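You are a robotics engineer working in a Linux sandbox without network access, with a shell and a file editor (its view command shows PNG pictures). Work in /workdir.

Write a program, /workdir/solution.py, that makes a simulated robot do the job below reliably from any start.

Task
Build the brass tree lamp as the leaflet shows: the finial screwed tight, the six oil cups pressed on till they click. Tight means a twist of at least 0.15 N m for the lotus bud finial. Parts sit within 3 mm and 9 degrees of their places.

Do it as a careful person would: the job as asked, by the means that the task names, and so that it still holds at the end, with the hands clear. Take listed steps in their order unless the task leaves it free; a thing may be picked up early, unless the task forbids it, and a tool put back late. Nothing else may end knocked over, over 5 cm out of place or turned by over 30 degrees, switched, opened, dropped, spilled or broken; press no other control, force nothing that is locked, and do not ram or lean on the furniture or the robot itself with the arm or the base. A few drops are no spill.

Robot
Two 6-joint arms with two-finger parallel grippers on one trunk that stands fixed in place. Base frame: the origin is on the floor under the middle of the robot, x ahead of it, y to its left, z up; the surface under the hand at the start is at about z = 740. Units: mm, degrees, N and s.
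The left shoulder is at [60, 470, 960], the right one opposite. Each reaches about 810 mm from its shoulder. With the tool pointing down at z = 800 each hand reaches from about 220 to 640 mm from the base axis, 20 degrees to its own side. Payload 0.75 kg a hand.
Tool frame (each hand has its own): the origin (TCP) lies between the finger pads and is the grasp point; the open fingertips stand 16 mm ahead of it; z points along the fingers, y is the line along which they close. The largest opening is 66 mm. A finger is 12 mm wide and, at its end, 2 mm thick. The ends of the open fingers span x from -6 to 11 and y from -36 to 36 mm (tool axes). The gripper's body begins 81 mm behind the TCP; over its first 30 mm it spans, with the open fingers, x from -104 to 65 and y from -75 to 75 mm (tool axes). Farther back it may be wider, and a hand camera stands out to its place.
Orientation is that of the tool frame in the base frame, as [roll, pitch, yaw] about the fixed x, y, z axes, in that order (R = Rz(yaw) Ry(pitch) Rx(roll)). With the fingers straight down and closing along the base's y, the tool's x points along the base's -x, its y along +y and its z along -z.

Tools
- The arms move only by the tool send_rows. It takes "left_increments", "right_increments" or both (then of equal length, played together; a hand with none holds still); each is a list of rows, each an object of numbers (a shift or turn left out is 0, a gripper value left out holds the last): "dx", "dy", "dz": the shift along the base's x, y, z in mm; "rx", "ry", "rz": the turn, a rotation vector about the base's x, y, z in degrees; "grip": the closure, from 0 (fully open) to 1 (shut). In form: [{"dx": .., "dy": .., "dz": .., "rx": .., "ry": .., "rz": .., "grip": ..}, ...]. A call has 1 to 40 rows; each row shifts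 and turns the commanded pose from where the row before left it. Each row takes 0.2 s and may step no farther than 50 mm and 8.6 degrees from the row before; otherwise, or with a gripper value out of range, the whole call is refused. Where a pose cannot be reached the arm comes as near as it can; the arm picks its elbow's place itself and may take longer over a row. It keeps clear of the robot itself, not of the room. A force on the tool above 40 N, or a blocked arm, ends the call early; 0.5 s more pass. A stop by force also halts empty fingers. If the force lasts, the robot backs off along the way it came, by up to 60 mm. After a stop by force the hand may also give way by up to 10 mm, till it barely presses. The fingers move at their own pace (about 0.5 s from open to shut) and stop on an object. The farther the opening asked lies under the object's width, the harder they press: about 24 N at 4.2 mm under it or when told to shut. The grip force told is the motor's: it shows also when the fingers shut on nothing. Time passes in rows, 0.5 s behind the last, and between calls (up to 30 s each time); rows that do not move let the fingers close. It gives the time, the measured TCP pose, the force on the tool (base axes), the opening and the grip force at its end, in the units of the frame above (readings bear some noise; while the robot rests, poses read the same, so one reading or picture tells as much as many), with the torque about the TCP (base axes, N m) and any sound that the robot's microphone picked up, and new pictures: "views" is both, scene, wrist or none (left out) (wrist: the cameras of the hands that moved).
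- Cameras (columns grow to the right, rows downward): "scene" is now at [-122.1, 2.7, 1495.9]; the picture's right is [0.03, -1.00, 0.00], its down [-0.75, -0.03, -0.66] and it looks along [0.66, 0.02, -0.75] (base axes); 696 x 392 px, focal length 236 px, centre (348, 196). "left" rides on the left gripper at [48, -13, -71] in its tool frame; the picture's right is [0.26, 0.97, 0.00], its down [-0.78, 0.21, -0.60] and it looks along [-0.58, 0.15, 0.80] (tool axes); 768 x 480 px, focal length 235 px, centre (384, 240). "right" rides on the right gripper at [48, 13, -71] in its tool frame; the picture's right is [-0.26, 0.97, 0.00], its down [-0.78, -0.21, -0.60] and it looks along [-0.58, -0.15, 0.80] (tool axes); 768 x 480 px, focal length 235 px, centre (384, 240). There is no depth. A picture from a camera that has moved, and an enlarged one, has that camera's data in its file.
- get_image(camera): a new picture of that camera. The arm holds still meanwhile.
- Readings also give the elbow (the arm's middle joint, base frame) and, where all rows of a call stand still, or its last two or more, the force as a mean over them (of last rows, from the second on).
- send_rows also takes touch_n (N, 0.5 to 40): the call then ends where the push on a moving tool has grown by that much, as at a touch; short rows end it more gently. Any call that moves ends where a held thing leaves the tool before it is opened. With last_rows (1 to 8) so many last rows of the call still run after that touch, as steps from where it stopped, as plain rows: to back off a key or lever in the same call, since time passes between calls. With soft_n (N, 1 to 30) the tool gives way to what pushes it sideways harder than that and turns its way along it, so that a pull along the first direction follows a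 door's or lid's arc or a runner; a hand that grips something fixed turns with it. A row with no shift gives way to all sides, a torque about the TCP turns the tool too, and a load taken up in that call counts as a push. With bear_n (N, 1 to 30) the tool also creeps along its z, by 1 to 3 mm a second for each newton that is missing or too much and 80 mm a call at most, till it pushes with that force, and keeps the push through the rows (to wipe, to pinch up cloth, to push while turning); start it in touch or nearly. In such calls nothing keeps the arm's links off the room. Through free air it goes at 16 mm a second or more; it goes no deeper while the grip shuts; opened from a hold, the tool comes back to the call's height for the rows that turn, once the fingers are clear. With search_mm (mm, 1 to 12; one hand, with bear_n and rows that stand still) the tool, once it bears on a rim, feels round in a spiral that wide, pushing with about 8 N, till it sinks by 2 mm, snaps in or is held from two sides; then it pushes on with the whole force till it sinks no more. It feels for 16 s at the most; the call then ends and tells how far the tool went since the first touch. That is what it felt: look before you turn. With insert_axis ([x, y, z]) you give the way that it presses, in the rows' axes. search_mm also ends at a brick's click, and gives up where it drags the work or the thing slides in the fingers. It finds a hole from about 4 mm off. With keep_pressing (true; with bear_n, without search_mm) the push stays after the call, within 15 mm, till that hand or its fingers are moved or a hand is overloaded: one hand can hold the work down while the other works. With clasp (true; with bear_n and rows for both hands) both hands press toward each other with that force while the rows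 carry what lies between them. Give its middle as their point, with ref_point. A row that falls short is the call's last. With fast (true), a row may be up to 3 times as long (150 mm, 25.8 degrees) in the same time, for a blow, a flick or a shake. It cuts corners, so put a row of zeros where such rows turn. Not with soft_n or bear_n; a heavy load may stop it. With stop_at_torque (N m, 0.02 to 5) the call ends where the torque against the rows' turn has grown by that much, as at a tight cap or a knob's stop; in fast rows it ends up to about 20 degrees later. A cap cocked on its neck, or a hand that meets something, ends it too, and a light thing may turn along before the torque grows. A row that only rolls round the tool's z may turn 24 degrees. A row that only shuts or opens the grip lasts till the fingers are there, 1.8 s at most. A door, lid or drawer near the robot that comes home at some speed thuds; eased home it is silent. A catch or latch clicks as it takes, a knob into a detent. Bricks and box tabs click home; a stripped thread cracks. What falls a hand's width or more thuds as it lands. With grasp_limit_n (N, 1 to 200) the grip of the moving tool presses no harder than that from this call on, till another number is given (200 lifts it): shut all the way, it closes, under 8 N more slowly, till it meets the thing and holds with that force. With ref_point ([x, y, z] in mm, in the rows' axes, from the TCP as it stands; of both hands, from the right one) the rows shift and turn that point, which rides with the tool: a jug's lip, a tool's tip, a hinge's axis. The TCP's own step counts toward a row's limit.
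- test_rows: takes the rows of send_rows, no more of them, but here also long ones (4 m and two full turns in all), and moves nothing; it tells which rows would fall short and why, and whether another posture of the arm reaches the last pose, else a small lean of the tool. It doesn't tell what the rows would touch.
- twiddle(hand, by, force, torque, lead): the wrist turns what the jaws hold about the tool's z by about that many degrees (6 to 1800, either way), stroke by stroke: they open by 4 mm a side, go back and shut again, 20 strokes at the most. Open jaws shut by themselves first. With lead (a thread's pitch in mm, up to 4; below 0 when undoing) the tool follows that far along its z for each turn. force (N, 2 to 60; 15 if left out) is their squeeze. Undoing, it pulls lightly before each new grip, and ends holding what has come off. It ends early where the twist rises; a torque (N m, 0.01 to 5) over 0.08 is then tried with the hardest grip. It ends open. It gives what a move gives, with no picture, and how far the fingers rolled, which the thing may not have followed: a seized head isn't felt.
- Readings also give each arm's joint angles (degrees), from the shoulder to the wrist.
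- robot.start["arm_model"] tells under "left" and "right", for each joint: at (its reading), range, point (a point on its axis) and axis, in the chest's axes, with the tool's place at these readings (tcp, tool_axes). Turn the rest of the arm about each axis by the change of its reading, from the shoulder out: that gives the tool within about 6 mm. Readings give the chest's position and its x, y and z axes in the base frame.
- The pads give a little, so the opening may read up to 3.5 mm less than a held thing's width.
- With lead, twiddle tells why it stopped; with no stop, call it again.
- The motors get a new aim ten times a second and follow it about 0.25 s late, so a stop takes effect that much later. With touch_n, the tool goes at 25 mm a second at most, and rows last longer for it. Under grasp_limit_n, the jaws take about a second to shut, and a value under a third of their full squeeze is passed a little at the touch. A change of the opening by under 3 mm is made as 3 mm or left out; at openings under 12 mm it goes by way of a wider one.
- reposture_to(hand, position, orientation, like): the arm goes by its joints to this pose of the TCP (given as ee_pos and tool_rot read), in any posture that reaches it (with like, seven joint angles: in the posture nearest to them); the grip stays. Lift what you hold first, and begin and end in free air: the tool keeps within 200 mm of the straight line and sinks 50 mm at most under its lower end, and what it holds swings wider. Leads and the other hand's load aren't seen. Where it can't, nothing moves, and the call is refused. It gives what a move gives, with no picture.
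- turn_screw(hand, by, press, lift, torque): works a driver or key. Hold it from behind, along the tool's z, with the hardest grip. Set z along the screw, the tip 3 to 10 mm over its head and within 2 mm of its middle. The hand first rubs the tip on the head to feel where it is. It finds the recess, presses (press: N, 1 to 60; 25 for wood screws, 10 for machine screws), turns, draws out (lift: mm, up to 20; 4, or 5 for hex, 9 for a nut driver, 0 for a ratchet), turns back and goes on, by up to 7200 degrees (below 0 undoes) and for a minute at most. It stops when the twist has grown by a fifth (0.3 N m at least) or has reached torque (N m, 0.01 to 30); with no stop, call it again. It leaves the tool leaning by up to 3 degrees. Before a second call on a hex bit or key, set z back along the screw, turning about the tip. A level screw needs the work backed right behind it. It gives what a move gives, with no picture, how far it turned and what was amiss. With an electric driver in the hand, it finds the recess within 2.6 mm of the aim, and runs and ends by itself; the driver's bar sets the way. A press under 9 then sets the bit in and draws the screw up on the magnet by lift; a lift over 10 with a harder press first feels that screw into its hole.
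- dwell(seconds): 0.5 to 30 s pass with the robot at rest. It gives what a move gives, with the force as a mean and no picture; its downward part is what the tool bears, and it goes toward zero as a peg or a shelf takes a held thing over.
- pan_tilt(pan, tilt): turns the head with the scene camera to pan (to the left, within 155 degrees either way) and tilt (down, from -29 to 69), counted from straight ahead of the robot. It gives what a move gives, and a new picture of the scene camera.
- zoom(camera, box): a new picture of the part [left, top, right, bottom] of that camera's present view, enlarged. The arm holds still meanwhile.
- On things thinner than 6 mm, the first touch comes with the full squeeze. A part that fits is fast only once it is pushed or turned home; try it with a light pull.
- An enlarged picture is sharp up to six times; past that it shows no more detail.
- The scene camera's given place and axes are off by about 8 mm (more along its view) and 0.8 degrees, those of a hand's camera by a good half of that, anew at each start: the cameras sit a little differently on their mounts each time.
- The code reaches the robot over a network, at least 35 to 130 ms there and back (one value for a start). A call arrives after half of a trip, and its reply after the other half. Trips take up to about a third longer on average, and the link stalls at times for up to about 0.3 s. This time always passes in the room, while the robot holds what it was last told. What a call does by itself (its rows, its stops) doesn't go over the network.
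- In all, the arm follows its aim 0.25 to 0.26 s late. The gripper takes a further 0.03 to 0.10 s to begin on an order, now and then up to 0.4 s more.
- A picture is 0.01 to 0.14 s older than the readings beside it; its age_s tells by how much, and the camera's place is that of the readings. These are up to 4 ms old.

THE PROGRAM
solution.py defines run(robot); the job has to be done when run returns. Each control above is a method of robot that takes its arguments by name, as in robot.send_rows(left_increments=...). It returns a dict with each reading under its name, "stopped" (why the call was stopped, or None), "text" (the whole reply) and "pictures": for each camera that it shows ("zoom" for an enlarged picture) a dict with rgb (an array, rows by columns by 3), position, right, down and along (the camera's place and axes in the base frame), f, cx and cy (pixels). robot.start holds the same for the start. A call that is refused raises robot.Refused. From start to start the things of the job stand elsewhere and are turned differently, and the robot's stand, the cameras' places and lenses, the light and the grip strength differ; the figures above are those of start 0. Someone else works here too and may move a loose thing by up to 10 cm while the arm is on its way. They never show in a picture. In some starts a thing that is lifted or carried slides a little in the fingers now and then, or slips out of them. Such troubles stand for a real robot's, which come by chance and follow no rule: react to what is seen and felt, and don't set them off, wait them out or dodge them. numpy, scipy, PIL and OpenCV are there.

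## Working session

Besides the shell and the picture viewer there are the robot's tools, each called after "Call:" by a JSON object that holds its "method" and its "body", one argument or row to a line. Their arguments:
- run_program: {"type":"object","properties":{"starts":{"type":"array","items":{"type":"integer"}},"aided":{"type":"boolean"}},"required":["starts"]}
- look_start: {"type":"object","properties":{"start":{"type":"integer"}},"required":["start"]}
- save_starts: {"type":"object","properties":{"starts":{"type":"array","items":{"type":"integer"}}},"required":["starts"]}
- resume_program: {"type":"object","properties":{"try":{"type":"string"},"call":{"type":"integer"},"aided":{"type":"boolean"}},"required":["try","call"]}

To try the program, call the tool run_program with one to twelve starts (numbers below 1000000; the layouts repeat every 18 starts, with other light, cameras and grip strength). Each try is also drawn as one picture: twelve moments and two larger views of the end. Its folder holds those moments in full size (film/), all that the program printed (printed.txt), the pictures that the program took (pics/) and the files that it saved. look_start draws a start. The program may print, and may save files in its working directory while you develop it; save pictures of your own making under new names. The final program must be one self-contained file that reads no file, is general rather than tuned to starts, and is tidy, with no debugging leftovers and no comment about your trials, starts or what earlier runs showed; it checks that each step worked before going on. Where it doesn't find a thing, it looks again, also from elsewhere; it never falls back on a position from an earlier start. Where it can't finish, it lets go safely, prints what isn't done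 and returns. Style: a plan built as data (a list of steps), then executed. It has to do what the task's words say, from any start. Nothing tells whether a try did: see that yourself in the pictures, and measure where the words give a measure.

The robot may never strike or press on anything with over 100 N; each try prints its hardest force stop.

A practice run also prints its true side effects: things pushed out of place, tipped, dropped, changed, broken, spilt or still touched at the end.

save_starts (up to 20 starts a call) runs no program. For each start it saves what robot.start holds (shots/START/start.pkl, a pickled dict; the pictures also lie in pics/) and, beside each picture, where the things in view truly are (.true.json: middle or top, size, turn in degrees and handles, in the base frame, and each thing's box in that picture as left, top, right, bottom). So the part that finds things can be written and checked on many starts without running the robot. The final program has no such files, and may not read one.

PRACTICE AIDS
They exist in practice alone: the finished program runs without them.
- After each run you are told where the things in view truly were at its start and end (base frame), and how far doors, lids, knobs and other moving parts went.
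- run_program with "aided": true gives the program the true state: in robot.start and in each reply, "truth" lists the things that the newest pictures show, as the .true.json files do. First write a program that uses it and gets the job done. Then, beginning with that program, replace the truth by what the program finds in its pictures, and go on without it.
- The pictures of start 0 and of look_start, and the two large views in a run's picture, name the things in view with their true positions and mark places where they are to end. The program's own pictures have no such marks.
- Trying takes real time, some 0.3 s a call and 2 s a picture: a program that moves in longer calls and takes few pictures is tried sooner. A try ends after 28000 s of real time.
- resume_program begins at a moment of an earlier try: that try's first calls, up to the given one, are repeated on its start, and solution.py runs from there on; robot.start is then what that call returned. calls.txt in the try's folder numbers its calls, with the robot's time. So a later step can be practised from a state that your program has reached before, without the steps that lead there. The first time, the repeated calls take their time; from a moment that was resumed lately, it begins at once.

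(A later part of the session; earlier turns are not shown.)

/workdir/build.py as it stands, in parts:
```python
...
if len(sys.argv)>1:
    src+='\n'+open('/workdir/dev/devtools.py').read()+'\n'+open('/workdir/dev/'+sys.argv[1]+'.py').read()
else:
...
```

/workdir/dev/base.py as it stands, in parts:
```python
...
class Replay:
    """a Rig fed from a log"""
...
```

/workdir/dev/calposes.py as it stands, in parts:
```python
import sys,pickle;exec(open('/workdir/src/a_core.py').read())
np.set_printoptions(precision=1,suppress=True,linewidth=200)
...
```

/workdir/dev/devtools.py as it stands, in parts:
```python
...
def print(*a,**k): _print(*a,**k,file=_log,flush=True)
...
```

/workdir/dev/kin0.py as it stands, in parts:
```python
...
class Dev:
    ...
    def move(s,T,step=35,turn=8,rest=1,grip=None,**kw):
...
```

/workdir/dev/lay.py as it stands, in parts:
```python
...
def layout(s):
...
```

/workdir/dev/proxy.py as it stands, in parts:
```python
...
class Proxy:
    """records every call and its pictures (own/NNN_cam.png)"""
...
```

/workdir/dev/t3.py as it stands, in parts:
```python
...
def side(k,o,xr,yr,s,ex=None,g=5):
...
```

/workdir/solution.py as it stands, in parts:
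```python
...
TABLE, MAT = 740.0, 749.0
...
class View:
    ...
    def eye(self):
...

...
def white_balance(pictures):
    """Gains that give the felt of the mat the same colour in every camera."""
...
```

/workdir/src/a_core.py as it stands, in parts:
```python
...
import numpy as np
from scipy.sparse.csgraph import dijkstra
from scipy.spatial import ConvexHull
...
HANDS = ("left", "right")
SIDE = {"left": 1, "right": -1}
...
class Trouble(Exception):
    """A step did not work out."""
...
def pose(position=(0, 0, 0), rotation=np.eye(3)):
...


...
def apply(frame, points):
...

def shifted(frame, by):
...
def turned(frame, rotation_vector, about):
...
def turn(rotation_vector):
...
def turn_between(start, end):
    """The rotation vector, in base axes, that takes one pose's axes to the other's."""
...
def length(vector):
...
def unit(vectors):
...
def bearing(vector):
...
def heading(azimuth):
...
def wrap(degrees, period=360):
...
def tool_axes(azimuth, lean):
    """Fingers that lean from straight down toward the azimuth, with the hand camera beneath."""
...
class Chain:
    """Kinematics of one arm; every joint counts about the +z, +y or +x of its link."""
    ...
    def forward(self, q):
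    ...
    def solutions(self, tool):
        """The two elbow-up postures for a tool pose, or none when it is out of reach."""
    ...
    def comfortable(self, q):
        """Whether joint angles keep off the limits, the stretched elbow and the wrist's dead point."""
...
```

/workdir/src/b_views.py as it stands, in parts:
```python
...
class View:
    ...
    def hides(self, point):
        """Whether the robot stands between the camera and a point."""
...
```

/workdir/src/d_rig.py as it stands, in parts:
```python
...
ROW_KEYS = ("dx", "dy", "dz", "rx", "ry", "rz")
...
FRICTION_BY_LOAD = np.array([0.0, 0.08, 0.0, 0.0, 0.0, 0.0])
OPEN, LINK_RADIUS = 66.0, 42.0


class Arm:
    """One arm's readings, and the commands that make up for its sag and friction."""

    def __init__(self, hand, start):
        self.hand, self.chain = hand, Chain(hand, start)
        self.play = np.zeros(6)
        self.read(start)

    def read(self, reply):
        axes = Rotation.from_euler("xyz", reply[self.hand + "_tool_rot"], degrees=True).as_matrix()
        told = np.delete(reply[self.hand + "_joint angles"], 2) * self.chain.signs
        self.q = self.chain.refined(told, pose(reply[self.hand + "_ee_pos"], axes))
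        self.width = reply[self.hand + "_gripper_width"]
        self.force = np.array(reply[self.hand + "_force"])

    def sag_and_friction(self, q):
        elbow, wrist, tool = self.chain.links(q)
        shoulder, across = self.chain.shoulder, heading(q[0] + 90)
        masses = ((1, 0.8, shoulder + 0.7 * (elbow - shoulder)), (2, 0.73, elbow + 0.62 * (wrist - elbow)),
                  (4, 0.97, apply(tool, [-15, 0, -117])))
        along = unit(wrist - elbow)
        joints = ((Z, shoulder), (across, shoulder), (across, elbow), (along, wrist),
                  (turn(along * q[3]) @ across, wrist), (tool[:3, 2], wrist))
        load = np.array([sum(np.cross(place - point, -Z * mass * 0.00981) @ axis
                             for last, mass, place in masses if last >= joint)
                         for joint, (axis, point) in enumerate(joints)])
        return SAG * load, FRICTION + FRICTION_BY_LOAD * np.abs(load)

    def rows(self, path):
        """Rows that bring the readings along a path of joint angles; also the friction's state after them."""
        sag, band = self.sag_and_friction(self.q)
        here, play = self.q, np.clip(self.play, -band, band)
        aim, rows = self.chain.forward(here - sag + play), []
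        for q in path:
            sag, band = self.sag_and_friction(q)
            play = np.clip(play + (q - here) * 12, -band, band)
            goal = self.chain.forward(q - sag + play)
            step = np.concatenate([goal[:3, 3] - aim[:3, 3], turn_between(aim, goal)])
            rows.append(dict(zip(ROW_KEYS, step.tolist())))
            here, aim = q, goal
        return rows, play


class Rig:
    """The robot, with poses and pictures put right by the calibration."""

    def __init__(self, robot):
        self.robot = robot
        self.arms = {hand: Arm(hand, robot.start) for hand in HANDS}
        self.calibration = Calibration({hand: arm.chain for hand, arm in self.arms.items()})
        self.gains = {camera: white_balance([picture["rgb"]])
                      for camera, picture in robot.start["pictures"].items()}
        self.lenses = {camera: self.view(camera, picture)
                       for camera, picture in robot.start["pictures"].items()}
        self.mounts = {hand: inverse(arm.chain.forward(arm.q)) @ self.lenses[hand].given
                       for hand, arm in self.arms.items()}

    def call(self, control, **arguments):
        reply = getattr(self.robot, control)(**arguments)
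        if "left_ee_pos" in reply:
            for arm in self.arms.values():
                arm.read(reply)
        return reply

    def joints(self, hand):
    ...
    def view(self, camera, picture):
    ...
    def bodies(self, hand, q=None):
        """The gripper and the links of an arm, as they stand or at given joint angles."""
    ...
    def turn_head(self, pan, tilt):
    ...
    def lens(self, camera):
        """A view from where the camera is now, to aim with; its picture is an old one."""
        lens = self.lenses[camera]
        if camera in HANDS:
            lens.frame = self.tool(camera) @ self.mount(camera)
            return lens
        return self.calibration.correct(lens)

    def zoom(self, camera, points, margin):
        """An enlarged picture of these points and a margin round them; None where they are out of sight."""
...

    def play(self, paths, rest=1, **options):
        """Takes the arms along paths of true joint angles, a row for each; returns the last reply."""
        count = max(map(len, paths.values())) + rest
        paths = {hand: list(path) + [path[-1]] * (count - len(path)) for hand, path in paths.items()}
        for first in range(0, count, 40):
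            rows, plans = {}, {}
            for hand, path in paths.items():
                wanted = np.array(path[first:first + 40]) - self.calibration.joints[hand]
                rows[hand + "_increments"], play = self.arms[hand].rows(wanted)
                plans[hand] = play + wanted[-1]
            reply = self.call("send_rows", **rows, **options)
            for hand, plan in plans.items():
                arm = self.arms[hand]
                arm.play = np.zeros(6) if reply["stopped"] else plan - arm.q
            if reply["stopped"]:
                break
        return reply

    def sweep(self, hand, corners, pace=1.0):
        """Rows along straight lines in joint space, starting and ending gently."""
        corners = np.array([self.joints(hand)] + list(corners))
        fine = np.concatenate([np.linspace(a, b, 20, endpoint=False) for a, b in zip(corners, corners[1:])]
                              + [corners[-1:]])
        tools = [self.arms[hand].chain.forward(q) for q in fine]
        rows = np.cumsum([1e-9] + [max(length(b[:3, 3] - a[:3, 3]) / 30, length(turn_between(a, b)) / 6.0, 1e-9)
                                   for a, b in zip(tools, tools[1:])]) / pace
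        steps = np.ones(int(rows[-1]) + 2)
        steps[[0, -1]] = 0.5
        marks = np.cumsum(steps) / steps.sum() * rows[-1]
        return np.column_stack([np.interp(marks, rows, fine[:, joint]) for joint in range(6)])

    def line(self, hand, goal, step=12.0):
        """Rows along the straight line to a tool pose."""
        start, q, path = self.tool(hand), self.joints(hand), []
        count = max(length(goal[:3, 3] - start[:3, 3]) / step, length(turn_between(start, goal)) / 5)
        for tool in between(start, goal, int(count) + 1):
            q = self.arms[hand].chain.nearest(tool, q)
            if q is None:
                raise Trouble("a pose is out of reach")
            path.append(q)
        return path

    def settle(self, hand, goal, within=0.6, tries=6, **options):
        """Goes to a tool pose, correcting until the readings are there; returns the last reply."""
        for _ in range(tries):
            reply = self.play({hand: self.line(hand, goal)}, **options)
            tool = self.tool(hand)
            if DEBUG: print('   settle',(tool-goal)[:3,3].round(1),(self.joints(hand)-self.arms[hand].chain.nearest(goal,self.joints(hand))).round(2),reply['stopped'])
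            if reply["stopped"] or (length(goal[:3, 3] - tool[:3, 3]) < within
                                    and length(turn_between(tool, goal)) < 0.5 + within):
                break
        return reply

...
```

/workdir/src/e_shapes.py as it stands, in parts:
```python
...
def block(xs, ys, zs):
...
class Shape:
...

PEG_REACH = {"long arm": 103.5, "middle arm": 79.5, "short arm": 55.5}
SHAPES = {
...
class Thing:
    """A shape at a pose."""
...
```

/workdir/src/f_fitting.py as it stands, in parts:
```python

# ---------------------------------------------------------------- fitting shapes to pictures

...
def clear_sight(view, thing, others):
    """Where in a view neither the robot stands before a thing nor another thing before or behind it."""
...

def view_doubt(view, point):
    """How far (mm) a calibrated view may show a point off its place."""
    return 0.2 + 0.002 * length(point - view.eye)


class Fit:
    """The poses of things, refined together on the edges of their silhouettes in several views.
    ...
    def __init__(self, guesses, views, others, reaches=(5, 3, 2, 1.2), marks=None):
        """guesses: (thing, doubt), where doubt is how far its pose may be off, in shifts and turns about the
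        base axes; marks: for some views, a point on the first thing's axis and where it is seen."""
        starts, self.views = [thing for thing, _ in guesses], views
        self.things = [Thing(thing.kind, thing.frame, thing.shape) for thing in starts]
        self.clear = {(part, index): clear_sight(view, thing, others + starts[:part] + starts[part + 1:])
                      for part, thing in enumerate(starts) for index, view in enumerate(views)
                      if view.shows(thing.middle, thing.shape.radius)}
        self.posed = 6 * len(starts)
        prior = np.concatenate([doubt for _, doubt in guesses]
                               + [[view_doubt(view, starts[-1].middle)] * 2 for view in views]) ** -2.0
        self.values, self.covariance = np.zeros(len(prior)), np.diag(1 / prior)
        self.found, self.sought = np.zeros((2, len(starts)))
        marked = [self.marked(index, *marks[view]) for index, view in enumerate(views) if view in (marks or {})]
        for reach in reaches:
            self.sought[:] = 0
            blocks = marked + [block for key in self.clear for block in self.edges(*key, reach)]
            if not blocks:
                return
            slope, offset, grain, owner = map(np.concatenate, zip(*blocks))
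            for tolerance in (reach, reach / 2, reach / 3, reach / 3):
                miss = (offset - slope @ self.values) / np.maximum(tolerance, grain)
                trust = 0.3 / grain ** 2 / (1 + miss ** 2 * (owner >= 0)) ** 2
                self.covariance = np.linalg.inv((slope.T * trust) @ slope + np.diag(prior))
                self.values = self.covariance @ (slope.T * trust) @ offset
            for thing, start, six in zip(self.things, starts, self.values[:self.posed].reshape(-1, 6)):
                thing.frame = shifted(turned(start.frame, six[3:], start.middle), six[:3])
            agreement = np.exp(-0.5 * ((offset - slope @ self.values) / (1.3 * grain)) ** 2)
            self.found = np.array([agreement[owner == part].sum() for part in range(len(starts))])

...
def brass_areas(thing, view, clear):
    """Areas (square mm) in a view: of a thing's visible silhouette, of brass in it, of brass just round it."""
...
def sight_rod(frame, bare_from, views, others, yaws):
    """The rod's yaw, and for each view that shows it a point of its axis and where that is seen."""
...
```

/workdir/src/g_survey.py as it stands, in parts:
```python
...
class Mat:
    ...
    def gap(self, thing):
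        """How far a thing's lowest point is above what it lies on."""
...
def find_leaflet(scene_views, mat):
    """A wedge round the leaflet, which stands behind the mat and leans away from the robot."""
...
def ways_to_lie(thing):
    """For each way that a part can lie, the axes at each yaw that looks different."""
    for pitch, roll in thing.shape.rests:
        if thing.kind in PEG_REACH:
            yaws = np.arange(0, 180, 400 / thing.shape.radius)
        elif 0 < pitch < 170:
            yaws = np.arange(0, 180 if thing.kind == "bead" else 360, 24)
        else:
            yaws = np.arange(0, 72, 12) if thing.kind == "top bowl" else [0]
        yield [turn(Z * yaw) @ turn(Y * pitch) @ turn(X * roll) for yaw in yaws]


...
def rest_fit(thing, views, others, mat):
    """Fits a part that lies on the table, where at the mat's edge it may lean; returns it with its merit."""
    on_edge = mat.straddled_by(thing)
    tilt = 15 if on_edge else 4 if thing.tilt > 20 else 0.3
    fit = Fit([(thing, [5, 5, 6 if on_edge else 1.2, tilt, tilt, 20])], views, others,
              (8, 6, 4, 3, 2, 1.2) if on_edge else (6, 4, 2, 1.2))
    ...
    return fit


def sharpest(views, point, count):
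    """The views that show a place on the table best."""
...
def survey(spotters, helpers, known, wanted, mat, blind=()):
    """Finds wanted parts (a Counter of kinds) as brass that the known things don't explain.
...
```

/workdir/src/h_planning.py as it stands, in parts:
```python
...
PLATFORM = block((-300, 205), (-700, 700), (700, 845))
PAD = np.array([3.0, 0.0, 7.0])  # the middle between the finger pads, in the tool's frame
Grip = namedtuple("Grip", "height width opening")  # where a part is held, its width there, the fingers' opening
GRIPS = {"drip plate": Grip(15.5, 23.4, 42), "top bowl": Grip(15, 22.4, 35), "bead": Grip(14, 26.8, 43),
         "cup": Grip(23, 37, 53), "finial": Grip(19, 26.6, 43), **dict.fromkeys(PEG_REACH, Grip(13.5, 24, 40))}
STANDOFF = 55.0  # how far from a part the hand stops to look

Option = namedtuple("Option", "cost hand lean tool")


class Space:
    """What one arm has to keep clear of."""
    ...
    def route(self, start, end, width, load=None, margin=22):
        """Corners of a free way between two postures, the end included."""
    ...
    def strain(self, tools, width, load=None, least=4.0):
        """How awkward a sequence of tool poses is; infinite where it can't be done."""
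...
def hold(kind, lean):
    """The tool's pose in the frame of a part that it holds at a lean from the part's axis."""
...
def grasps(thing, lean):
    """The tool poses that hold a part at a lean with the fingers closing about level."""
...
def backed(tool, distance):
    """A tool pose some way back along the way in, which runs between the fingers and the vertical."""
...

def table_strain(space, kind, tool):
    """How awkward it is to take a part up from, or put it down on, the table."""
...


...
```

```bash
cd /workdir; python3 - <<'E'
p='src/d_rig.py';s=open(p).read()
s=s.replace('''        self.play = np.zeros(6)
        self.read(start)
''','''        self.read(start)
        self.command = self.q - self.sag_and_friction(self.q)[0]
''')
s=s.replace('''        self.force = np.array(reply[self.hand + "_force"])

    def sag_and_friction(self, q):''','''
    def sag_and_friction(self, q, push=0.0):
        """How far the joints give under their load, while the tool pushes down by so many newtons."""''')
s=s.replace("(4, 0.97, apply(tool, [-15, 0, -117])))","(4, 0.97, apply(tool, [-15, 0, -117])), (5, -push / 9.81, apply(tool, PAD)))")
i=s.index('    def rows(self, path):');j=s.index('class Rig:')
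s=s[:i]+'''    def commands(self, path, push):
        """Commands that bring the readings along a path of joint angles."""
        sag, band = self.sag_and_friction(self.q)
        here, play = self.q, np.clip(self.command - self.q + sag, -band, band)
        for q in path:
            sag, band = self.sag_and_friction(q, push)
            here, play = q, np.clip(play + (q - here) * 12, -band, band)
            yield q - sag + play

    def rows(self, commands):
        aims = [self.chain.forward(q) for q in [self.command] + commands]
        return [dict(zip(ROW_KEYS, np.concatenate([b[:3, 3] - a[:3, 3], turn_between(a, b)]).tolist()))
                for a, b in zip(aims, aims[1:])]

    def learn(self):
        """Takes what friction can't explain of the miss, after a move in free air, for a lasting error."""
        sag, band = self.sag_and_friction(self.q)
        self.command = self.q - sag + np.clip(self.command - self.q + sag, -band, band)


'''+s[j:]
s=s.replace("OPEN, LINK_RADIUS = 66.0, 42.0\n","OPEN, LINK_RADIUS = 66.0, 42.0\nPAD = np.array([3.0, 0.0, 7.0])  # the middle between the finger pads, in the tool's frame\n")
i=s.index('    def play(self, paths');j=s.index('    def sweep(')
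s=s[:i]+'''    def play(self, paths, rest=1, touching=False, push=0.0, **options):
        """Takes the arms along paths of true joint angles, a row for each; returns the last reply."""
        count, commands = max(map(len, paths.values())) + rest, {}
        for hand, path in paths.items():
            path = np.array(list(path) + [path[-1]] * (count - len(path))) - self.calibration.joints[hand]
            commands[hand] = np.array([self.arms[hand].command] + list(self.arms[hand].commands(path, push)))
        longest = np.max([[max(length([row[key] for key in ROW_KEYS[:3]]) / 45,
                               length([row[key] for key in ROW_KEYS[3:]]) / 7.8)
                           for row in self.arms[hand].rows(list(commands[hand][1:]))] for hand in paths], axis=0)
        marks = np.concatenate([row + np.arange(1, int(size) + 2) / (int(size) + 1) for row, size in enumerate(longest)])
        for first in range(0, len(marks), 40):
            batch = {hand: list(along_path(commands[hand], marks[first:first + 40])) for hand in paths}
            reply = self.call("send_rows", **options,
                              **{hand + "_increments": self.arms[hand].rows(batch[hand]) for hand in paths})
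            for hand in paths:
                self.arms[hand].command = self.arms[hand].q if reply["stopped"] else batch[hand][-1]
            if reply["stopped"]:
                return reply
        for hand in paths if not touching and not push else ():
            self.arms[hand].learn()
        return reply

'''+s[j:]
s=s.replace('''        return np.column_stack([np.interp(marks, rows, fine[:, joint]) for joint in range(6)])''','''        return along_path(fine, np.interp(marks, rows, np.arange(len(fine))))''')
s=s.replace('''class Arm:''','''def along_path(path, marks):
    """Joint angles at fractional indices of a path."""
    return np.column_stack([np.interp(marks, np.arange(len(path)), joint) for joint in np.transpose(path)])


class Arm:''')
s=s.replace('''        reply = getattr(self.robot, control)(**arguments)
''','''        reply = getattr(self.robot, control)(**arguments)
        self.heard += str(reply.get("heard", ""))
''').replace("        self.robot = robot\n","        self.robot, self.heard = robot, \"\"\n")
i=s.index('    def settle(')
s=s[:i]+'''    def move(self, paths, **options):
        reply = self.play(paths, **options)
        if reply["stopped"]:
            raise Trouble(reply["stopped"])

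    def slide(self, hand, goal, step=12.0, **options):
        """Goes straight to a tool pose; returns by how much the tool is off it."""
        self.move({hand: self.line(hand, goal, step)}, **options)
        if DEBUG: print('     slide',(self.tool(hand)-goal)[:3,3].round(1),turn_between(goal,self.tool(hand)).round(1),options,self.heard[-20:])
        return self.tool(hand)[:3, 3] - goal[:3, 3]

    def settle(self, hand, goal, within=0.8, tries=5):
        """Goes straight to a tool pose, and corrects until the readings are there."""
        for _ in range(tries):
            miss = self.slide(hand, goal, 8.0, rest=2)
            if length(miss) < within and length(turn_between(self.tool(hand), goal)) < 0.4 + within:
                break

    def grip(self, hand, width, **options):
        """Opens or shuts the fingers to a width; returns the opening that they come to."""
        rows = [{"grip": float(np.clip(1 - width / OPEN, 0, 1))}, {"dx": 0.0}]
        if self.call("send_rows", **{hand + "_increments": rows}, **options)["stopped"]:
            self.arms[hand].command = self.arms[hand].q
        return self.arms[hand].width
'''
open(p,'w').write(s)
p='src/h_planning.py';s=open(p).read()
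s=s.replace("PAD = np.array([3.0, 0.0, 7.0])  # the middle between the finger pads, in the tool's frame\n","")
s=s[:s.index('def table_strain(')]+'''def table_options(spaces, thing, allowed):
    """For each hand and lean, the least awkward way to take a part up from the table or to put it down there."""
    options = {}
    for raised in (0, 3.5, 6.5):
        for hand, lean in allowed:
            for tool in grasps(thing, lean):
                tool = shifted(tool, Z * raised)
                cost = raised / 2 + spaces[hand].strain([backed(tool, far) for far in (0, 18, STANDOFF)],
                                                        GRIPS[thing.kind].opening, least=4 if raised else 6)
                if cost < options.get((hand, lean), (np.inf,))[0]:
                    options[hand, lean] = Option(cost, hand, tool, raised)
        if len(options) >= 3:
            break
    return options


def seat_option(space, seat, tool):
    """How awkward it is to bring a part down to its seat with the tool ending at a pose, or at the lowest
    height above that where there is room; from there the part has to slide down the rod by itself."""
    opening, best = GRIPS[seat.kind].opening, Option(np.inf, space.hand, tool, 0)
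    cost = space.strain([shifted(tool, Z * (seat.rise + HOVER))], opening)
    for height in np.linspace(seat.rise, 0, int(seat.rise / 16) + 2):
        here = shifted(tool, Z * height)
        cost = max(cost, space.strain([here], opening)) if cost < np.inf else cost
        if cost == np.inf:
            break
        if height <= seat.slide and cost + height / 25 < best.cost \\
                and space.strain([here, withdrawn(here)], opening) < np.inf:
            best = Option(cost + height / 25, space.hand, tool, height)
    return best


def seat_options(spaces, seat, allowed):
    """For each hand and lean, the least awkward way to seat a part."""
    options = {}
    for hand, lean in allowed:
        best = min(seat_option(spaces[hand], seat, frame @ hold(seat.kind, lean)) for frame in seat.frames())
        if best.cost < np.inf:
            options[hand, lean] = best
    return options
'''
s=s.replace('''Option = namedtuple("Option", "cost hand lean tool")
''','''HOVER = 14.0  # how far above the rod or a peg a part stops to be lined up


class Option(namedtuple("Option", "cost hand tool above")):
    """A way to take or leave a part; above: how far the tool stays over the usual height."""

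    def __lt__(self, other):
        return self.cost < other.cost


class Seat(namedtuple("Seat", "kind frame rise slide")):
    """Where a part goes; it is put on from rise above, and may slide the last way by itself."""

    def frames(self):
        return [self.frame @ pose(rotation=turn(Z * spin))
                for spin in ((0, 180) if self.kind in PEG_REACH else range(0, 360, 15))]
''')
s=s.replace('''def table_options(''','''def withdrawn(tool):
    """A tool pose from which the open fingers are clear of what they held on the lamp."""
    return shifted(tool, -45 * unit(tool[:3, 2] * [1, 1, 0.4]))


def table_options(''')
open(p,'w').write(s)
p='src/f_fitting.py';s=open(p).read()
s=s.replace('''"""guesses: (thing, doubt), where doubt is how far its pose may be off, in shifts and turns about the
        base axes; marks''','''"""guesses: (thing, how far its pose may be off, see doubt); marks''')
s=s.replace('''        prior = np.concatenate([doubt for _, doubt in guesses]
                               + [[view_doubt(view, starts[-1].middle)] * 2 for view in views]) ** -2.0
        self.values, self.covariance = np.zeros(len(prior)), np.diag(1 / prior)
''','''        self.covariance = block_diag(*[spread for _, spread in guesses],
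                                     *[view_doubt(view, starts[-1].middle) ** 2 * np.eye(2) for view in views])
        prior, self.values = np.linalg.inv(self.covariance), np.zeros(len(self.covariance))
''').replace("+ np.diag(prior))","+ prior)")
s=s.replace('''def view_doubt(''','''def doubt(shifts, turns, axes=np.eye(3)):
    """The covariance of a pose that may be off by so much along and about three axes."""
    return block_diag(*[axes @ np.diag(np.square(three, dtype=float)) @ axes.T for three in (shifts, turns)])


def view_doubt(''')
open(p,'w').write(s)
p='src/g_survey.py';s=open(p).read()
s=s.replace("[5, 5, 6 if on_edge else 1.2, tilt, tilt, 20]","doubt([5, 5, 6 if on_edge else 1.2], [tilt, tilt, 20])");open(p,'w').write(s)
p='src/a_core.py';s=open(p).read()
s=s.replace("from scipy.sparse","from scipy.linalg import block_diag\nfrom scipy.sparse");open(p,'w').write(s)
E
cat > src/i_workshop.py <<'E'


# ---------------------------------------------------------------- what is where

STOCK = Counter({"drip plate": 1, "long arm": 1, "middle arm": 1, "short arm": 1, "top bowl": 1,
                 "cup": 6, "bead": 4, "finial": 1})
PARK = (280, 480, 1080, 0, 0)  # poses of the left tool as x, y, z, azimuth, lean; the right one mirrors them
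CALIBRATION_POSES = (
    (240, 450, 900, 50, -20), (460, 400, 870, 20, 55), (540, 190, 1040, 45, 45), (430, 170, 1050, 30, -20),
    (400, 180, 1030, -50, 10), (380, 400, 1030, -50, 10), (540, 440, 870, -120, -20), (570, 380, 870, -100, 55),
    (590, 350, 870, -45, 55), (380, 360, 900, -20, 10), (290, 470, 900, -60, 45))


def mirrored(hand, x, y, z, azimuth, lean):
    return pose([x, y * SIDE[hand], z], tool_axes(azimuth * SIDE[hand], lean))


def other(hand):
    return HANDS[1 - HANDS.index(hand)]


class Lamp:
    """The foot, whose x runs square to a face of the rod, and the parts on it, in the foot's frame."""

    def __init__(self, frame):
        self.frame, self.parts = frame, [Thing("foot", np.eye(4))]

    def things(self):
        return [Thing(part.kind, self.frame @ part.frame, part.shape)
                for part in self.parts + [Thing("rod", np.eye(4), ROD)]]

    def column(self):
        """The foot and the round parts on the rod, as one thing."""
        parts = [part for part in self.parts if part.kind in ("foot", "drip plate", "bead", "finial")]
        return Thing("lamp", self.frame, Shape([apply(part.frame, piece) for part in parts
                                                for piece in part.shape.pieces], rough=0.3))

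    def branches(self):
        return [thing for thing in self.things() if thing.kind in ("top bowl", "cup", *PEG_REACH)]

    @property
    def bare_from(self):
        return max(part.corners()[:, 2].max() for part in self.parts if part.kind != "cup")


class Workshop:
    """The robot with what it knows of the table, the lamp and what its hands hold."""

    def __init__(self, robot):
        self.rig = Rig(robot)
        self.mat = self.lamp = None
        self.leaflet, self.loose, self.loads, self.homes = [], [], dict.fromkeys(HANDS), {}
        self.furniture = Shape([block((0, 1200), (-900, 900), (600, TABLE + 60)), PLATFORM])

    def things(self, but=None):
        return [thing for thing in self.loose + (self.lamp.things() if self.lamp else []) if thing is not but]

    def held(self, hand):
        load = self.loads[hand]
        return Thing(load.kind, self.rig.tool(hand) @ load.frame)

    def missing(self):
        present = self.loose + self.lamp.parts + [load for load in self.loads.values() if load]
        return STOCK - Counter(thing.kind for thing in present)

    # ---- moving about

    def space(self, hand, things, other_at=None):
        return Space(self.rig.arms[hand].chain, hand, things + self.rig.bodies(other(hand), other_at), self.furniture)

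    def spaces(self, things):
        """What each arm has to keep clear of while the other one is at its home."""
        return {hand: self.space(hand, things, self.homes[other(hand)]) for hand in HANDS}

    def path(self, hand, q):
        load = self.loads[hand]
        corners = self.space(hand, self.things()).route(self.rig.joints(hand), q, self.rig.arms[hand].width, load)
        return self.rig.sweep(hand, corners, 0.8 if load else 1.1)

    def posture(self, hand, tool):
        q = self.rig.arms[hand].chain.posture(tool)
        if q is None:
            raise Trouble("a pose is out of reach")
        return q

    def go(self, hand, q):
        if np.abs(q - self.rig.joints(hand)).max() > 2.5:
            self.rig.move({hand: self.path(hand, q)})

    def park(self):
        for hand in sorted(HANDS, key=lambda hand: -SIDE[hand] * self.rig.tool(hand)[1, 3]):
            self.go(hand, self.posture(hand, mirrored(hand, *PARK)))

    def choose_homes(self):
        """Each hand's home is where its camera looks down on the lamp from that arm's side."""
        for hand in HANDS:
            chain, centre = self.rig.arms[hand].chain, self.lamp.frame[:3, 3]
            space, options = Space(chain, hand, self.things(), self.furniture), []
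            for swing in range(0, 61, 15):
                azimuth = bearing(centre - chain.shoulder) - SIDE[hand] * swing
                for lean in (25, 35, 45):
                    tool = pose(centre - 270 * heading(azimuth) + Z * 290, tool_axes(azimuth, lean))
                    cost = space.strain([tool], OPEN, least=30) + abs(wrap(azimuth + 70 * SIDE[hand])) / 40
                    options.append(Option(cost + abs(lean - 40) / 30, hand, tool, 0))
            self.homes[hand] = self.posture(hand, min(options).tool)

    def go_home(self, hand):
        self.go(hand, self.homes[hand])
        if not self.loads[hand] and self.rig.arms[hand].width < OPEN - 4:
            self.rig.grip(hand, OPEN)

    # ---- looking

    def tiles(self):
        """Enlarged pictures of the scene camera that cover the table."""
        return [self.rig.zoom("scene", np.array([[x, y, MAT]]), 150) for x in (650, 370) for y in (430, 0, -430)]

    def close_ups(self, points, margin, cameras=HANDS + ("scene",)):
        """Enlarged pictures of some points from the cameras that can see them."""
        views = []
        for camera in cameras:
            lens = self.rig.lens(camera)
            if not all(lens.hides(point) for point in points):
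                views.append(self.rig.zoom(camera, points, margin))
        return [view for view in views if view]

    def blind(self):
        return [Thing("leaflet", np.eye(4), Shape([piece])) for piece in self.leaflet]

    def find_lamp(self, tiles, helpers):
        self.mat = Mat(tiles)
        self.leaflet = find_leaflet(tiles, self.mat)
        self.furniture = Shape([block((0, 1200), (-900, 900), (600, TABLE)), PLATFORM, self.mat.piece] + self.leaflet)
        feet = survey(tiles, helpers, [], Counter(["foot"]), self.mat, self.blind())
        if not feet:
            raise Trouble("the lamp's foot is not to be seen")
        self.lamp = Lamp(pose(feet[0].frame[:3, 3]))

    def set_up(self):
        """Calibrates the arms and cameras on the table, and finds everything on it."""
        rig = self.rig
        rig.move({hand: self.path(hand, self.posture(hand, mirrored(hand, *PARK))) for hand in HANDS})
        rig.turn_head(0, 50)
        tiles, views = self.tiles(), []
        self.find_lamp(tiles, [])
        for numbers in CALIBRATION_POSES + (PARK,):
            postures = {hand: self.posture(hand, mirrored(hand, *numbers)) for hand in HANDS}
            paths = {hand: self.path(hand, q) for hand, q in postures.items()
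                     if self.space(hand, self.things()).gap(q, OPEN) > 25}
            if paths:
                reply = rig.play(paths, rest=2, views="wrist")
                views += [rig.view(hand, reply["pictures"][hand]) for hand in paths]
        agreeing = rig.calibration.fit(tiles, views)
        if min(agreeing.values()) < 5:
            raise Trouble("the cameras can't be brought to agree")
        self.find_lamp(tiles, views)
        self.loose = survey(tiles, views, self.things(), STOCK, self.mat, self.blind())
        self.choose_homes()
        rig.move({hand: self.path(hand, self.homes[hand]) for hand in HANDS})
        self.check_lamp(np.arange(0, 90, 0.5))

    def refresh(self):
        """Forgets the loose parts that are seen to be gone, and looks for all that are missing."""
        tiles = self.tiles()
        for thing in list(self.loose):
            for tile in sharpest(tiles, thing.middle, 1):
                seen, brass, _ = brass_areas(thing, tile, clear_sight(tile, thing, self.things(but=thing)))
                if seen > 250 and brass < 0.5 * seen:
                    self.loose.remove(thing)
        self.loose += survey(tiles, [], self.things(), self.missing(), self.mat, self.blind())

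    def fit_lamp(self, views, yaws=(), more=(), reaches=(5, 3, 2, 1.2)):
        """Fits the lamp, and more things along with it; yaws: by how much the rod may have turned."""
        lamp, others = self.lamp, self.loose + self.lamp.branches()
        yaw, marks = sight_rod(lamp.frame, lamp.bare_from, views, lamp.branches() + [thing for thing, _ in more],
                               bearing(lamp.frame[:3, 0]) + np.array(yaws if len(yaws) else [0.0]))
        fit = Fit([(lamp.column(), doubt([3, 3, 1], [0.01] * 3))] + list(more), views,
                  others + [Thing("rod", lamp.frame, Shape(ROD.pieces[:1]))] * (lamp.bare_from < 100), reaches, marks)
        lamp.frame = pose(fit.things[0].frame[:3, 3], lamp.frame[:3, :3] if yaw is None else turn(Z * yaw))
        if DEBUG: print('   lamp',lamp.frame[:3,3],bearing(lamp.frame[:3,0]),[v.camera for v in views],[v.camera for v in marks],fit.found.round(),fit.sought,fit.values.round(1))
        return fit

    def check_lamp(self, yaws=np.arange(-8, 8.1, 0.5)):
        views = self.close_ups(apply(self.lamp.frame, [Z * 10, Z * ROD_TOP]), 45)
        self.fit_lamp(views, yaws, reaches=(8, 5, 3, 2, 1.2))
        return views
E
python3 - <<'E'
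p='/workdir/src/d_rig.py';s=open(p).read()
s=s.replace('''        lens = self.lenses[camera]
        if camera in HANDS:''','''        lens = self.lenses[camera]
        lens.robot = [body for hand in HANDS for body in self.bodies(hand)]
        if camera in HANDS:''').replace('''        self.gains = {camera: white_balance([picture["rgb"]])''','''        self.gains = {camera: white_balance([picture["rgb"]])''')
open(p,'w').write(s)
E
cat > dev/exp6.py <<'E'
def run(robot):
    t=time.process_time();shop=Workshop(Proxy(robot));shop.set_up();dump(shop)
    pickle.dump((shop.rig.calibration.joints,shop.rig.calibration.mounts),open('cal.pkl','wb'))
    print('cpu',time.process_time()-t,'missing',shop.missing(),shop.homes)
    import resource;print(resource.getrusage(0).ru_maxrss)
E
cat >> dev/devtools.py <<'E'
DEBUG=1
def dump(shop,name='shop'):
    r=shop.rig.robot;shop.rig.robot=None
    class Pk(pickle.Pickler):
        def reducer_override(s,o):
            if isinstance(o,type) and globals().get(o.__name__) is o and o.__module__==Shape.__module__: return (eval,(o.__name__,))
            return NotImplemented
        def persistent_id(s,o):
            if isinstance(o,type) and o.__module__==Shape.__module__: return 'c:'+o.__name__
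            if isinstance(o,Shape):
                for k,v in SHAPES.items():
                    if v is o: return 's:'+k
    with open(name+'.pkl','wb') as f: Pk(f).dump(shop)
    shop.rig.robot=r
def undump(fn):
    class U(pickle.Unpickler):
        def persistent_load(s,p): return globals()[p[2:]] if p[0]=='c' else SHAPES[p[2:]]
    return U(open(fn,'rb')).load()
E
python3 - <<'E'
p='/workdir/dev/devtools.py';s=open(p).read()
i=s.index("        def reducer_override");j=s.index("        def persistent_id")
s=s[:i]+s[j:];open(p,'w').write(s)
E
python3 build.py exp6; python3 -c "
import ast;ast.parse(open('/workdir/solution.py').read())"
```

```text
(no output)
```

Call:
{"method": "run_program", "body": {
  "starts": [5,7]
}}

```text
start 5: the program crashed; ended at 17 s after 11 calls; force stops 0; side effects: none; picture: runs/014_start5/film.png
truly, at the start (base frame, mm): tree lamp foot middle [529.0, 3.0, 864.0], turned -111.0 degrees; brass drip plate middle [590.0, -155.0, 758.0], turned -90.0 degrees; brass spacer bead middle [579.0, 367.0, 762.0], turned 76.0 degrees; long cross arm middle [510.0, 145.0, 761.0], turned 0.0 degrees; brass spacer bead middle [454.0, 306.0, 762.0], turned -139.0 degrees; middle cross arm middle [525.0, 215.0, 761.0], turned 0.0 degrees; brass spacer bead middle [497.0, 360.0, 762.0], turned -101.0 degrees; short cross arm middle [605.0, 294.0, 761.0], turned 179.0 degrees; brass spacer bead middle [349.0, 269.0, 762.0], turned 77.0 degrees; brass top bowl middle [584.0, -285.0, 757.0], turned 18.0 degrees; lotus bud finial middle [584.0, -368.0, 762.0], turned -72.0 degrees; brass oil cup middle [416.0, -393.0, 755.0], turned 0.0 degrees; brass oil cup middle [466.0, -262.0, 762.0], turned 42.0 degrees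; brass oil cup middle [473.0, -402.0, 754.0], turned -101.0 degrees; brass oil cup middle [468.0, -189.0, 762.0], turned -30.0 degrees; brass oil cup middle [389.0, -17.0, 762.0], turned -154.0 degrees
truly, at the end (base frame, mm): tree lamp foot middle [529.0, 3.0, 864.0], turned -111.0 degrees; brass drip plate middle [590.0, -155.0, 758.0], turned -90.0 degrees; brass spacer bead middle [579.0, 367.0, 762.0], turned 76.0 degrees; long cross arm middle [510.0, 145.0, 761.0], turned 0.0 degrees; brass spacer bead middle [454.0, 306.0, 762.0], turned -139.0 degrees; middle cross arm middle [525.0, 215.0, 761.0], turned 0.0 degrees; brass spacer bead middle [497.0, 360.0, 762.0], turned -101.0 degrees; short cross arm middle [605.0, 294.0, 761.0], turned 179.0 degrees; brass spacer bead middle [349.0, 269.0, 762.0], turned 77.0 degrees; brass top bowl middle [584.0, -285.0, 757.0], turned 18.0 degrees; lotus bud finial middle [584.0, -368.0, 762.0], turned -72.0 degrees; brass oil cup middle [416.0, -393.0, 755.0], turned 0.0 degrees; brass oil cup middle [466.0, -262.0, 762.0], turned 42.0 degrees; brass oil cup middle [473.0, -402.0, 754.0], turned -101.0 degrees; brass oil cup middle [468.0, -189.0, 762.0], turned -30.0 degrees; brass oil cup middle [389.0, -17.0, 762.0], turned -154.0 degrees
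Traceback (most recent call last):
  File "solution.py", line 1566, in run
    t=time.process_time();shop=Workshop(Proxy(robot));shop.set_up();dump(shop)
                                                      ~~~~~~~~~~~^^
  File "solution.py", line 1476, in set_up
    postures = {hand: self.posture(hand, mirrored(hand, *numbers)) for hand in HANDS}
                      ~~~~~~~~~~~~^^^^^^^^^^^^^^^^^^^^^^^^^^^^^^^^
  File "solution.py", line 1412, in posture
    raise Trouble("a pose is out of reach")
<run_path>.Trouble: a pose is out of reach

start 7: the program crashed; ended at 18 s after 11 calls; force stops 0; side effects: none; picture: runs/014_start7/film.png
truly, at the start (base frame, mm): tree lamp foot middle [376.0, 115.0, 864.0], turned 108.0 degrees; brass drip plate middle [522.0, -52.0, 758.0], turned 102.0 degrees; brass spacer bead middle [349.0, 342.0, 762.0], turned 126.0 degrees; long cross arm middle [456.0, 237.0, 761.0], turned 0.0 degrees; brass spacer bead middle [459.0, 318.0, 762.0], turned -107.0 degrees; middle cross arm middle [375.0, 515.0, 756.0], turned -152.0 degrees; brass spacer bead middle [311.0, 284.0, 762.0], turned 141.0 degrees; short cross arm middle [528.0, 397.0, 761.0], turned -145.0 degrees; brass spacer bead middle [289.0, 412.0, 762.0], turned -1.0 degrees; brass top bowl middle [549.0, -192.0, 757.0], turned -90.0 degrees; lotus bud finial middle [297.0, -242.0, 762.0], turned -57.0 degrees; brass oil cup middle [357.0, -220.0, 762.0], turned -59.0 degrees; brass oil cup middle [370.0, -101.0, 762.0], turned 50.0 degrees; brass oil cup middle [467.0, -169.0, 762.0], turned 75.0 degrees; brass oil cup middle [296.0, -96.0, 762.0], turned -90.0 degrees; brass oil cup middle [556.0, -280.0, 762.0], turned -111.0 degrees
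truly, at the end (base frame, mm): tree lamp foot middle [376.0, 115.0, 864.0], turned 108.0 degrees; brass drip plate middle [522.0, -52.0, 758.0], turned 102.0 degrees; brass spacer bead middle [349.0, 342.0, 762.0], turned 126.0 degrees; long cross arm middle [456.0, 237.0, 761.0], turned 0.0 degrees; brass spacer bead middle [459.0, 318.0, 762.0], turned -107.0 degrees; middle cross arm middle [375.0, 515.0, 756.0], turned -152.0 degrees; brass spacer bead middle [311.0, 284.0, 762.0], turned 141.0 degrees; short cross arm middle [528.0, 397.0, 761.0], turned -145.0 degrees; brass spacer bead middle [289.0, 412.0, 762.0], turned -1.0 degrees; brass top bowl middle [549.0, -192.0, 757.0], turned -90.0 degrees; lotus bud finial middle [297.0, -242.0, 762.0], turned -57.0 degrees; brass oil cup middle [357.0, -220.0, 762.0], turned -59.0 degrees; brass oil cup middle [370.0, -101.0, 762.0], turned 50.0 degrees; brass oil cup middle [467.0, -169.0, 762.0], turned 75.0 degrees; brass oil cup middle [296.0, -96.0, 762.0], turned -90.0 degrees; brass oil cup middle [556.0, -280.0, 762.0], turned -111.0 degrees
Traceback (most recent call last):
  File "solution.py", line 1566, in run
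    t=time.process_time();shop=Workshop(Proxy(robot));shop.set_up();dump(shop)
                                                      ~~~~~~~~~~~^^
  File "solution.py", line 1476, in set_up
    postures = {hand: self.posture(hand, mirrored(hand, *numbers)) for hand in HANDS}
                      ~~~~~~~~~~~~^^^^^^^^^^^^^^^^^^^^^^^^^^^^^^^^
  File "solution.py", line 1412, in posture
    raise Trouble("a pose is out of reach")
<run_path>.Trouble: a pose is out of reach
```

```bash
cd /workdir/dev; cat > t17.py <<'E'
from lay import *
st,mat,T=layout(5);ch=Chain('left',st)
for n in CALIBRATION_POSES+(PARK,): q=ch.solutions(mirrored('left',*n))[0];print(n,q.round(),ch.comfortable(q))
for s in range(18):
    st,_,_=layout(s);print([np.round(st[h+'_ee_pos']).tolist() for h in HANDS],end=' ')
E
python3 t17.py
```

```text
(240, 450, 900, 50, -20) [  8. -14. 141. -14.  69. -35.] True
(460, 400, 870, 20, 55) [ -27.   12.  137.  107.   39. -143.] True
(540, 190, 1040, 45, 45) [-45.  40.  44.  45.  94. -86.] True
(430, 170, 1050, 30, -20) [-32.  32.  47. -19. 109. -67.] False
(400, 180, 1030, -50, 10) [-40.  10.  83.  -2.  77.  11.] True
(380, 400, 1030, -50, 10) [ -8. -11. 108.  -7.  75.  43.] True
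(540, 440, 870, -120, -20) [-11.  27.  91.  23.  57.  97.] True
(570, 380, 870, -100, 55) [  8.  50.  64. -51.  90. 119.] True
(590, 350, 870, -45, 55) [ -1.  29. 105. -89.  35. 119.] True
(380, 360, 900, -20, 10) [-19.  -1. 125.  -0.  47.   1.] True
(290, 470, 900, -60, 45) [ 38. -11. 149. -53.  62. 132.] True
(280, 480, 1080, 0, 0) [  3. -26. 112.   0.  95.   3.] True
[[370.0, 194.0, 1027.0], [335.0, -114.0, 1037.0]] [[264.0, 120.0, 1072.0], [328.0, -133.0, 1018.0]] [[336.0, 110.0, 1041.0], [330.0, -128.0, 1051.0]] [[319.0, 154.0, 1037.0], [315.0, -163.0, 1054.0]] [[267.0, 115.0, 1071.0], [270.0, -104.0, 1084.0]] [[374.0, 187.0, 1004.0], [324.0, -143.0, 1015.0]] [[284.0, 58.0, 1043.0], [420.0, -360.0, 1054.0]] [[379.0, 175.0, 974.0], [340.0, -94.0, 973.0]] [[348.0, 68.0, 1006.0], [311.0, -168.0, 1064.0]] [[354.0, 9.0, 972.0], [416.0, -367.0, 1055.0]] [[273.0, 98.0, 1064.0], [419.0, -263.0, 1027.0]] [[395.0, 137.0, 973.0], [389.0, -280.0, 1064.0]] [[347.0, 66.0, 1007.0], [349.0, -231.0, 1042.0]] [[354.0, 224.0, 1050.0], [279.0, -81.0, 1066.0]] [[353.0, 26.0, 994.0], [371.0, -391.0, 1034.0]] [[334.0, 119.0, 997.0], [317.0, -156.0, 1059.0]] [[338.0, 105.0, 996.0], [300.0, -188.0, 1081.0]] [[284.0, 56.0, 1059.0], [312.0, -169.0, 1054.0]] 
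```

```bash
cd /workdir; python3 - <<'E'
p='src/i_workshop.py';s=open(p).read()
s=s.replace("(430, 170, 1050, 30, -20)","(430, 180, 1050, 30, -16)")
s=s.replace('''        rig.move({hand: self.path(hand, self.posture(hand, mirrored(hand, *PARK))) for hand in HANDS})
''','''        rig.move({hand: rig.sweep(hand, [rig.joints(hand) - [0, 9, 0, 0, 0, 0],
                                         self.posture(hand, mirrored(hand, *PARK))]) for hand in HANDS})
''')
s=s.replace("self.furniture = Shape([block((0, 1200), (-900, 900), (600, TABLE + 60)), PLATFORM])","self.furniture = None").replace("self.mat = self.lamp = None","self.mat = self.lamp = self.furniture = None").replace("        self.furniture = None\n","")
open(p,'w').write(s)
E
cd dev; cat > t18.py <<'E'
# kinematic dry run of set_up on logged pictures
from lay import *
import base;base.DEBUG=1
R=Replay('007_start5');S=[v for v in R.V if v.camera=='scene' and v.zoom][:6];H=[v for v in R.V if v.camera!='scene' and not v.zoom][:22]
shop=Workshop(R);shop.rig=R.rig;rig=R.rig;shop.find_lamp(S,H)
for n in CALIBRATION_POSES+(PARK,):
    for h in HANDS:
        t=time.time();q=shop.posture(h,mirrored(h,*n));p=shop.path(h,q);print(len(p),round(shop.space(h,shop.things()).gap(q,66)),round(time.time()-t,1),end=' | ');rig.arms[h].q=q
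shop.choose_homes();print(shop.homes,[rig.arms[h].chain.forward(shop.homes[h])[:3,2:].T for h in HANDS])
base.DEBUG=1;shop.fit_lamp(S[1:2]+H[:6],np.arange(0,90,.5))
E
python3 t18.py | sed 's/np.float64//g'
```

```text
2931 ('foot', array([528.,   2., 766.]), 0, (0.7), array([456.]))
9 35 0.1 | 10 35 0.0 | 18 35 0.0 | 18 35 0.0 | 12 35 0.0 | 12 35 0.0 | 11 35 0.0 | 11 35 0.0 | 14 35 0.0 | 14 35 0.0 | 8 35 0.0 | 8 35 0.0 | 13 35 0.0 | 13 35 0.0 | 13 35 0.0 | 14 35 0.0 | 10 35 0.0 | 10 35 0.0 | 11 35 0.0 | 11 35 0.0 | 12 35 0.0 | 11 35 0.0 | 14 35 0.0 | 15 35 0.0 | {'left': array([-14.65,   4.81,  94.92, -33.28,  65.28,  70.54]), 'right': array([ 26.53,  -8.25, 110.23,  24.4 ,  50.46, -44.8 ])} [array([[   0.15,   -0.55,   -0.82],
       [ 457.96,  263.1 , 1039.58]]), array([[   0.28,    0.5 ,   -0.82],
       [ 394.  , -232.14, 1039.58]])]
rod [('scene', (70.0), (7.4), (0.0))]Traceback (most recent call last):
  File "/workdir/dev/t18.py", line 10, in <module>
    base.DEBUG=1;shop.fit_lamp(S[1:2]+H[:6],np.arange(0,90,.5))
                 ~~~~~~~~~~~~~^^^^^^^^^^^^^^^^^^^^^^^^^^^^^^^^^
  File "/workdir/src/i_workshop.py", line 178, in fit_lamp
    others + [Thing("rod", lamp.frame, Shape(ROD.pieces[:1]))] * (lamp.bare_from < 100), reaches, marks)
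             ~~~~~~~~~~~~~~~~~~~~~~~~~~~~~~~~~~~~~~~~~~~~~~~~~~^~~~~~~~~~~~~~~~~~~~~~~~
TypeError: can't multiply sequence by non-int of type 'numpy.bool'
```

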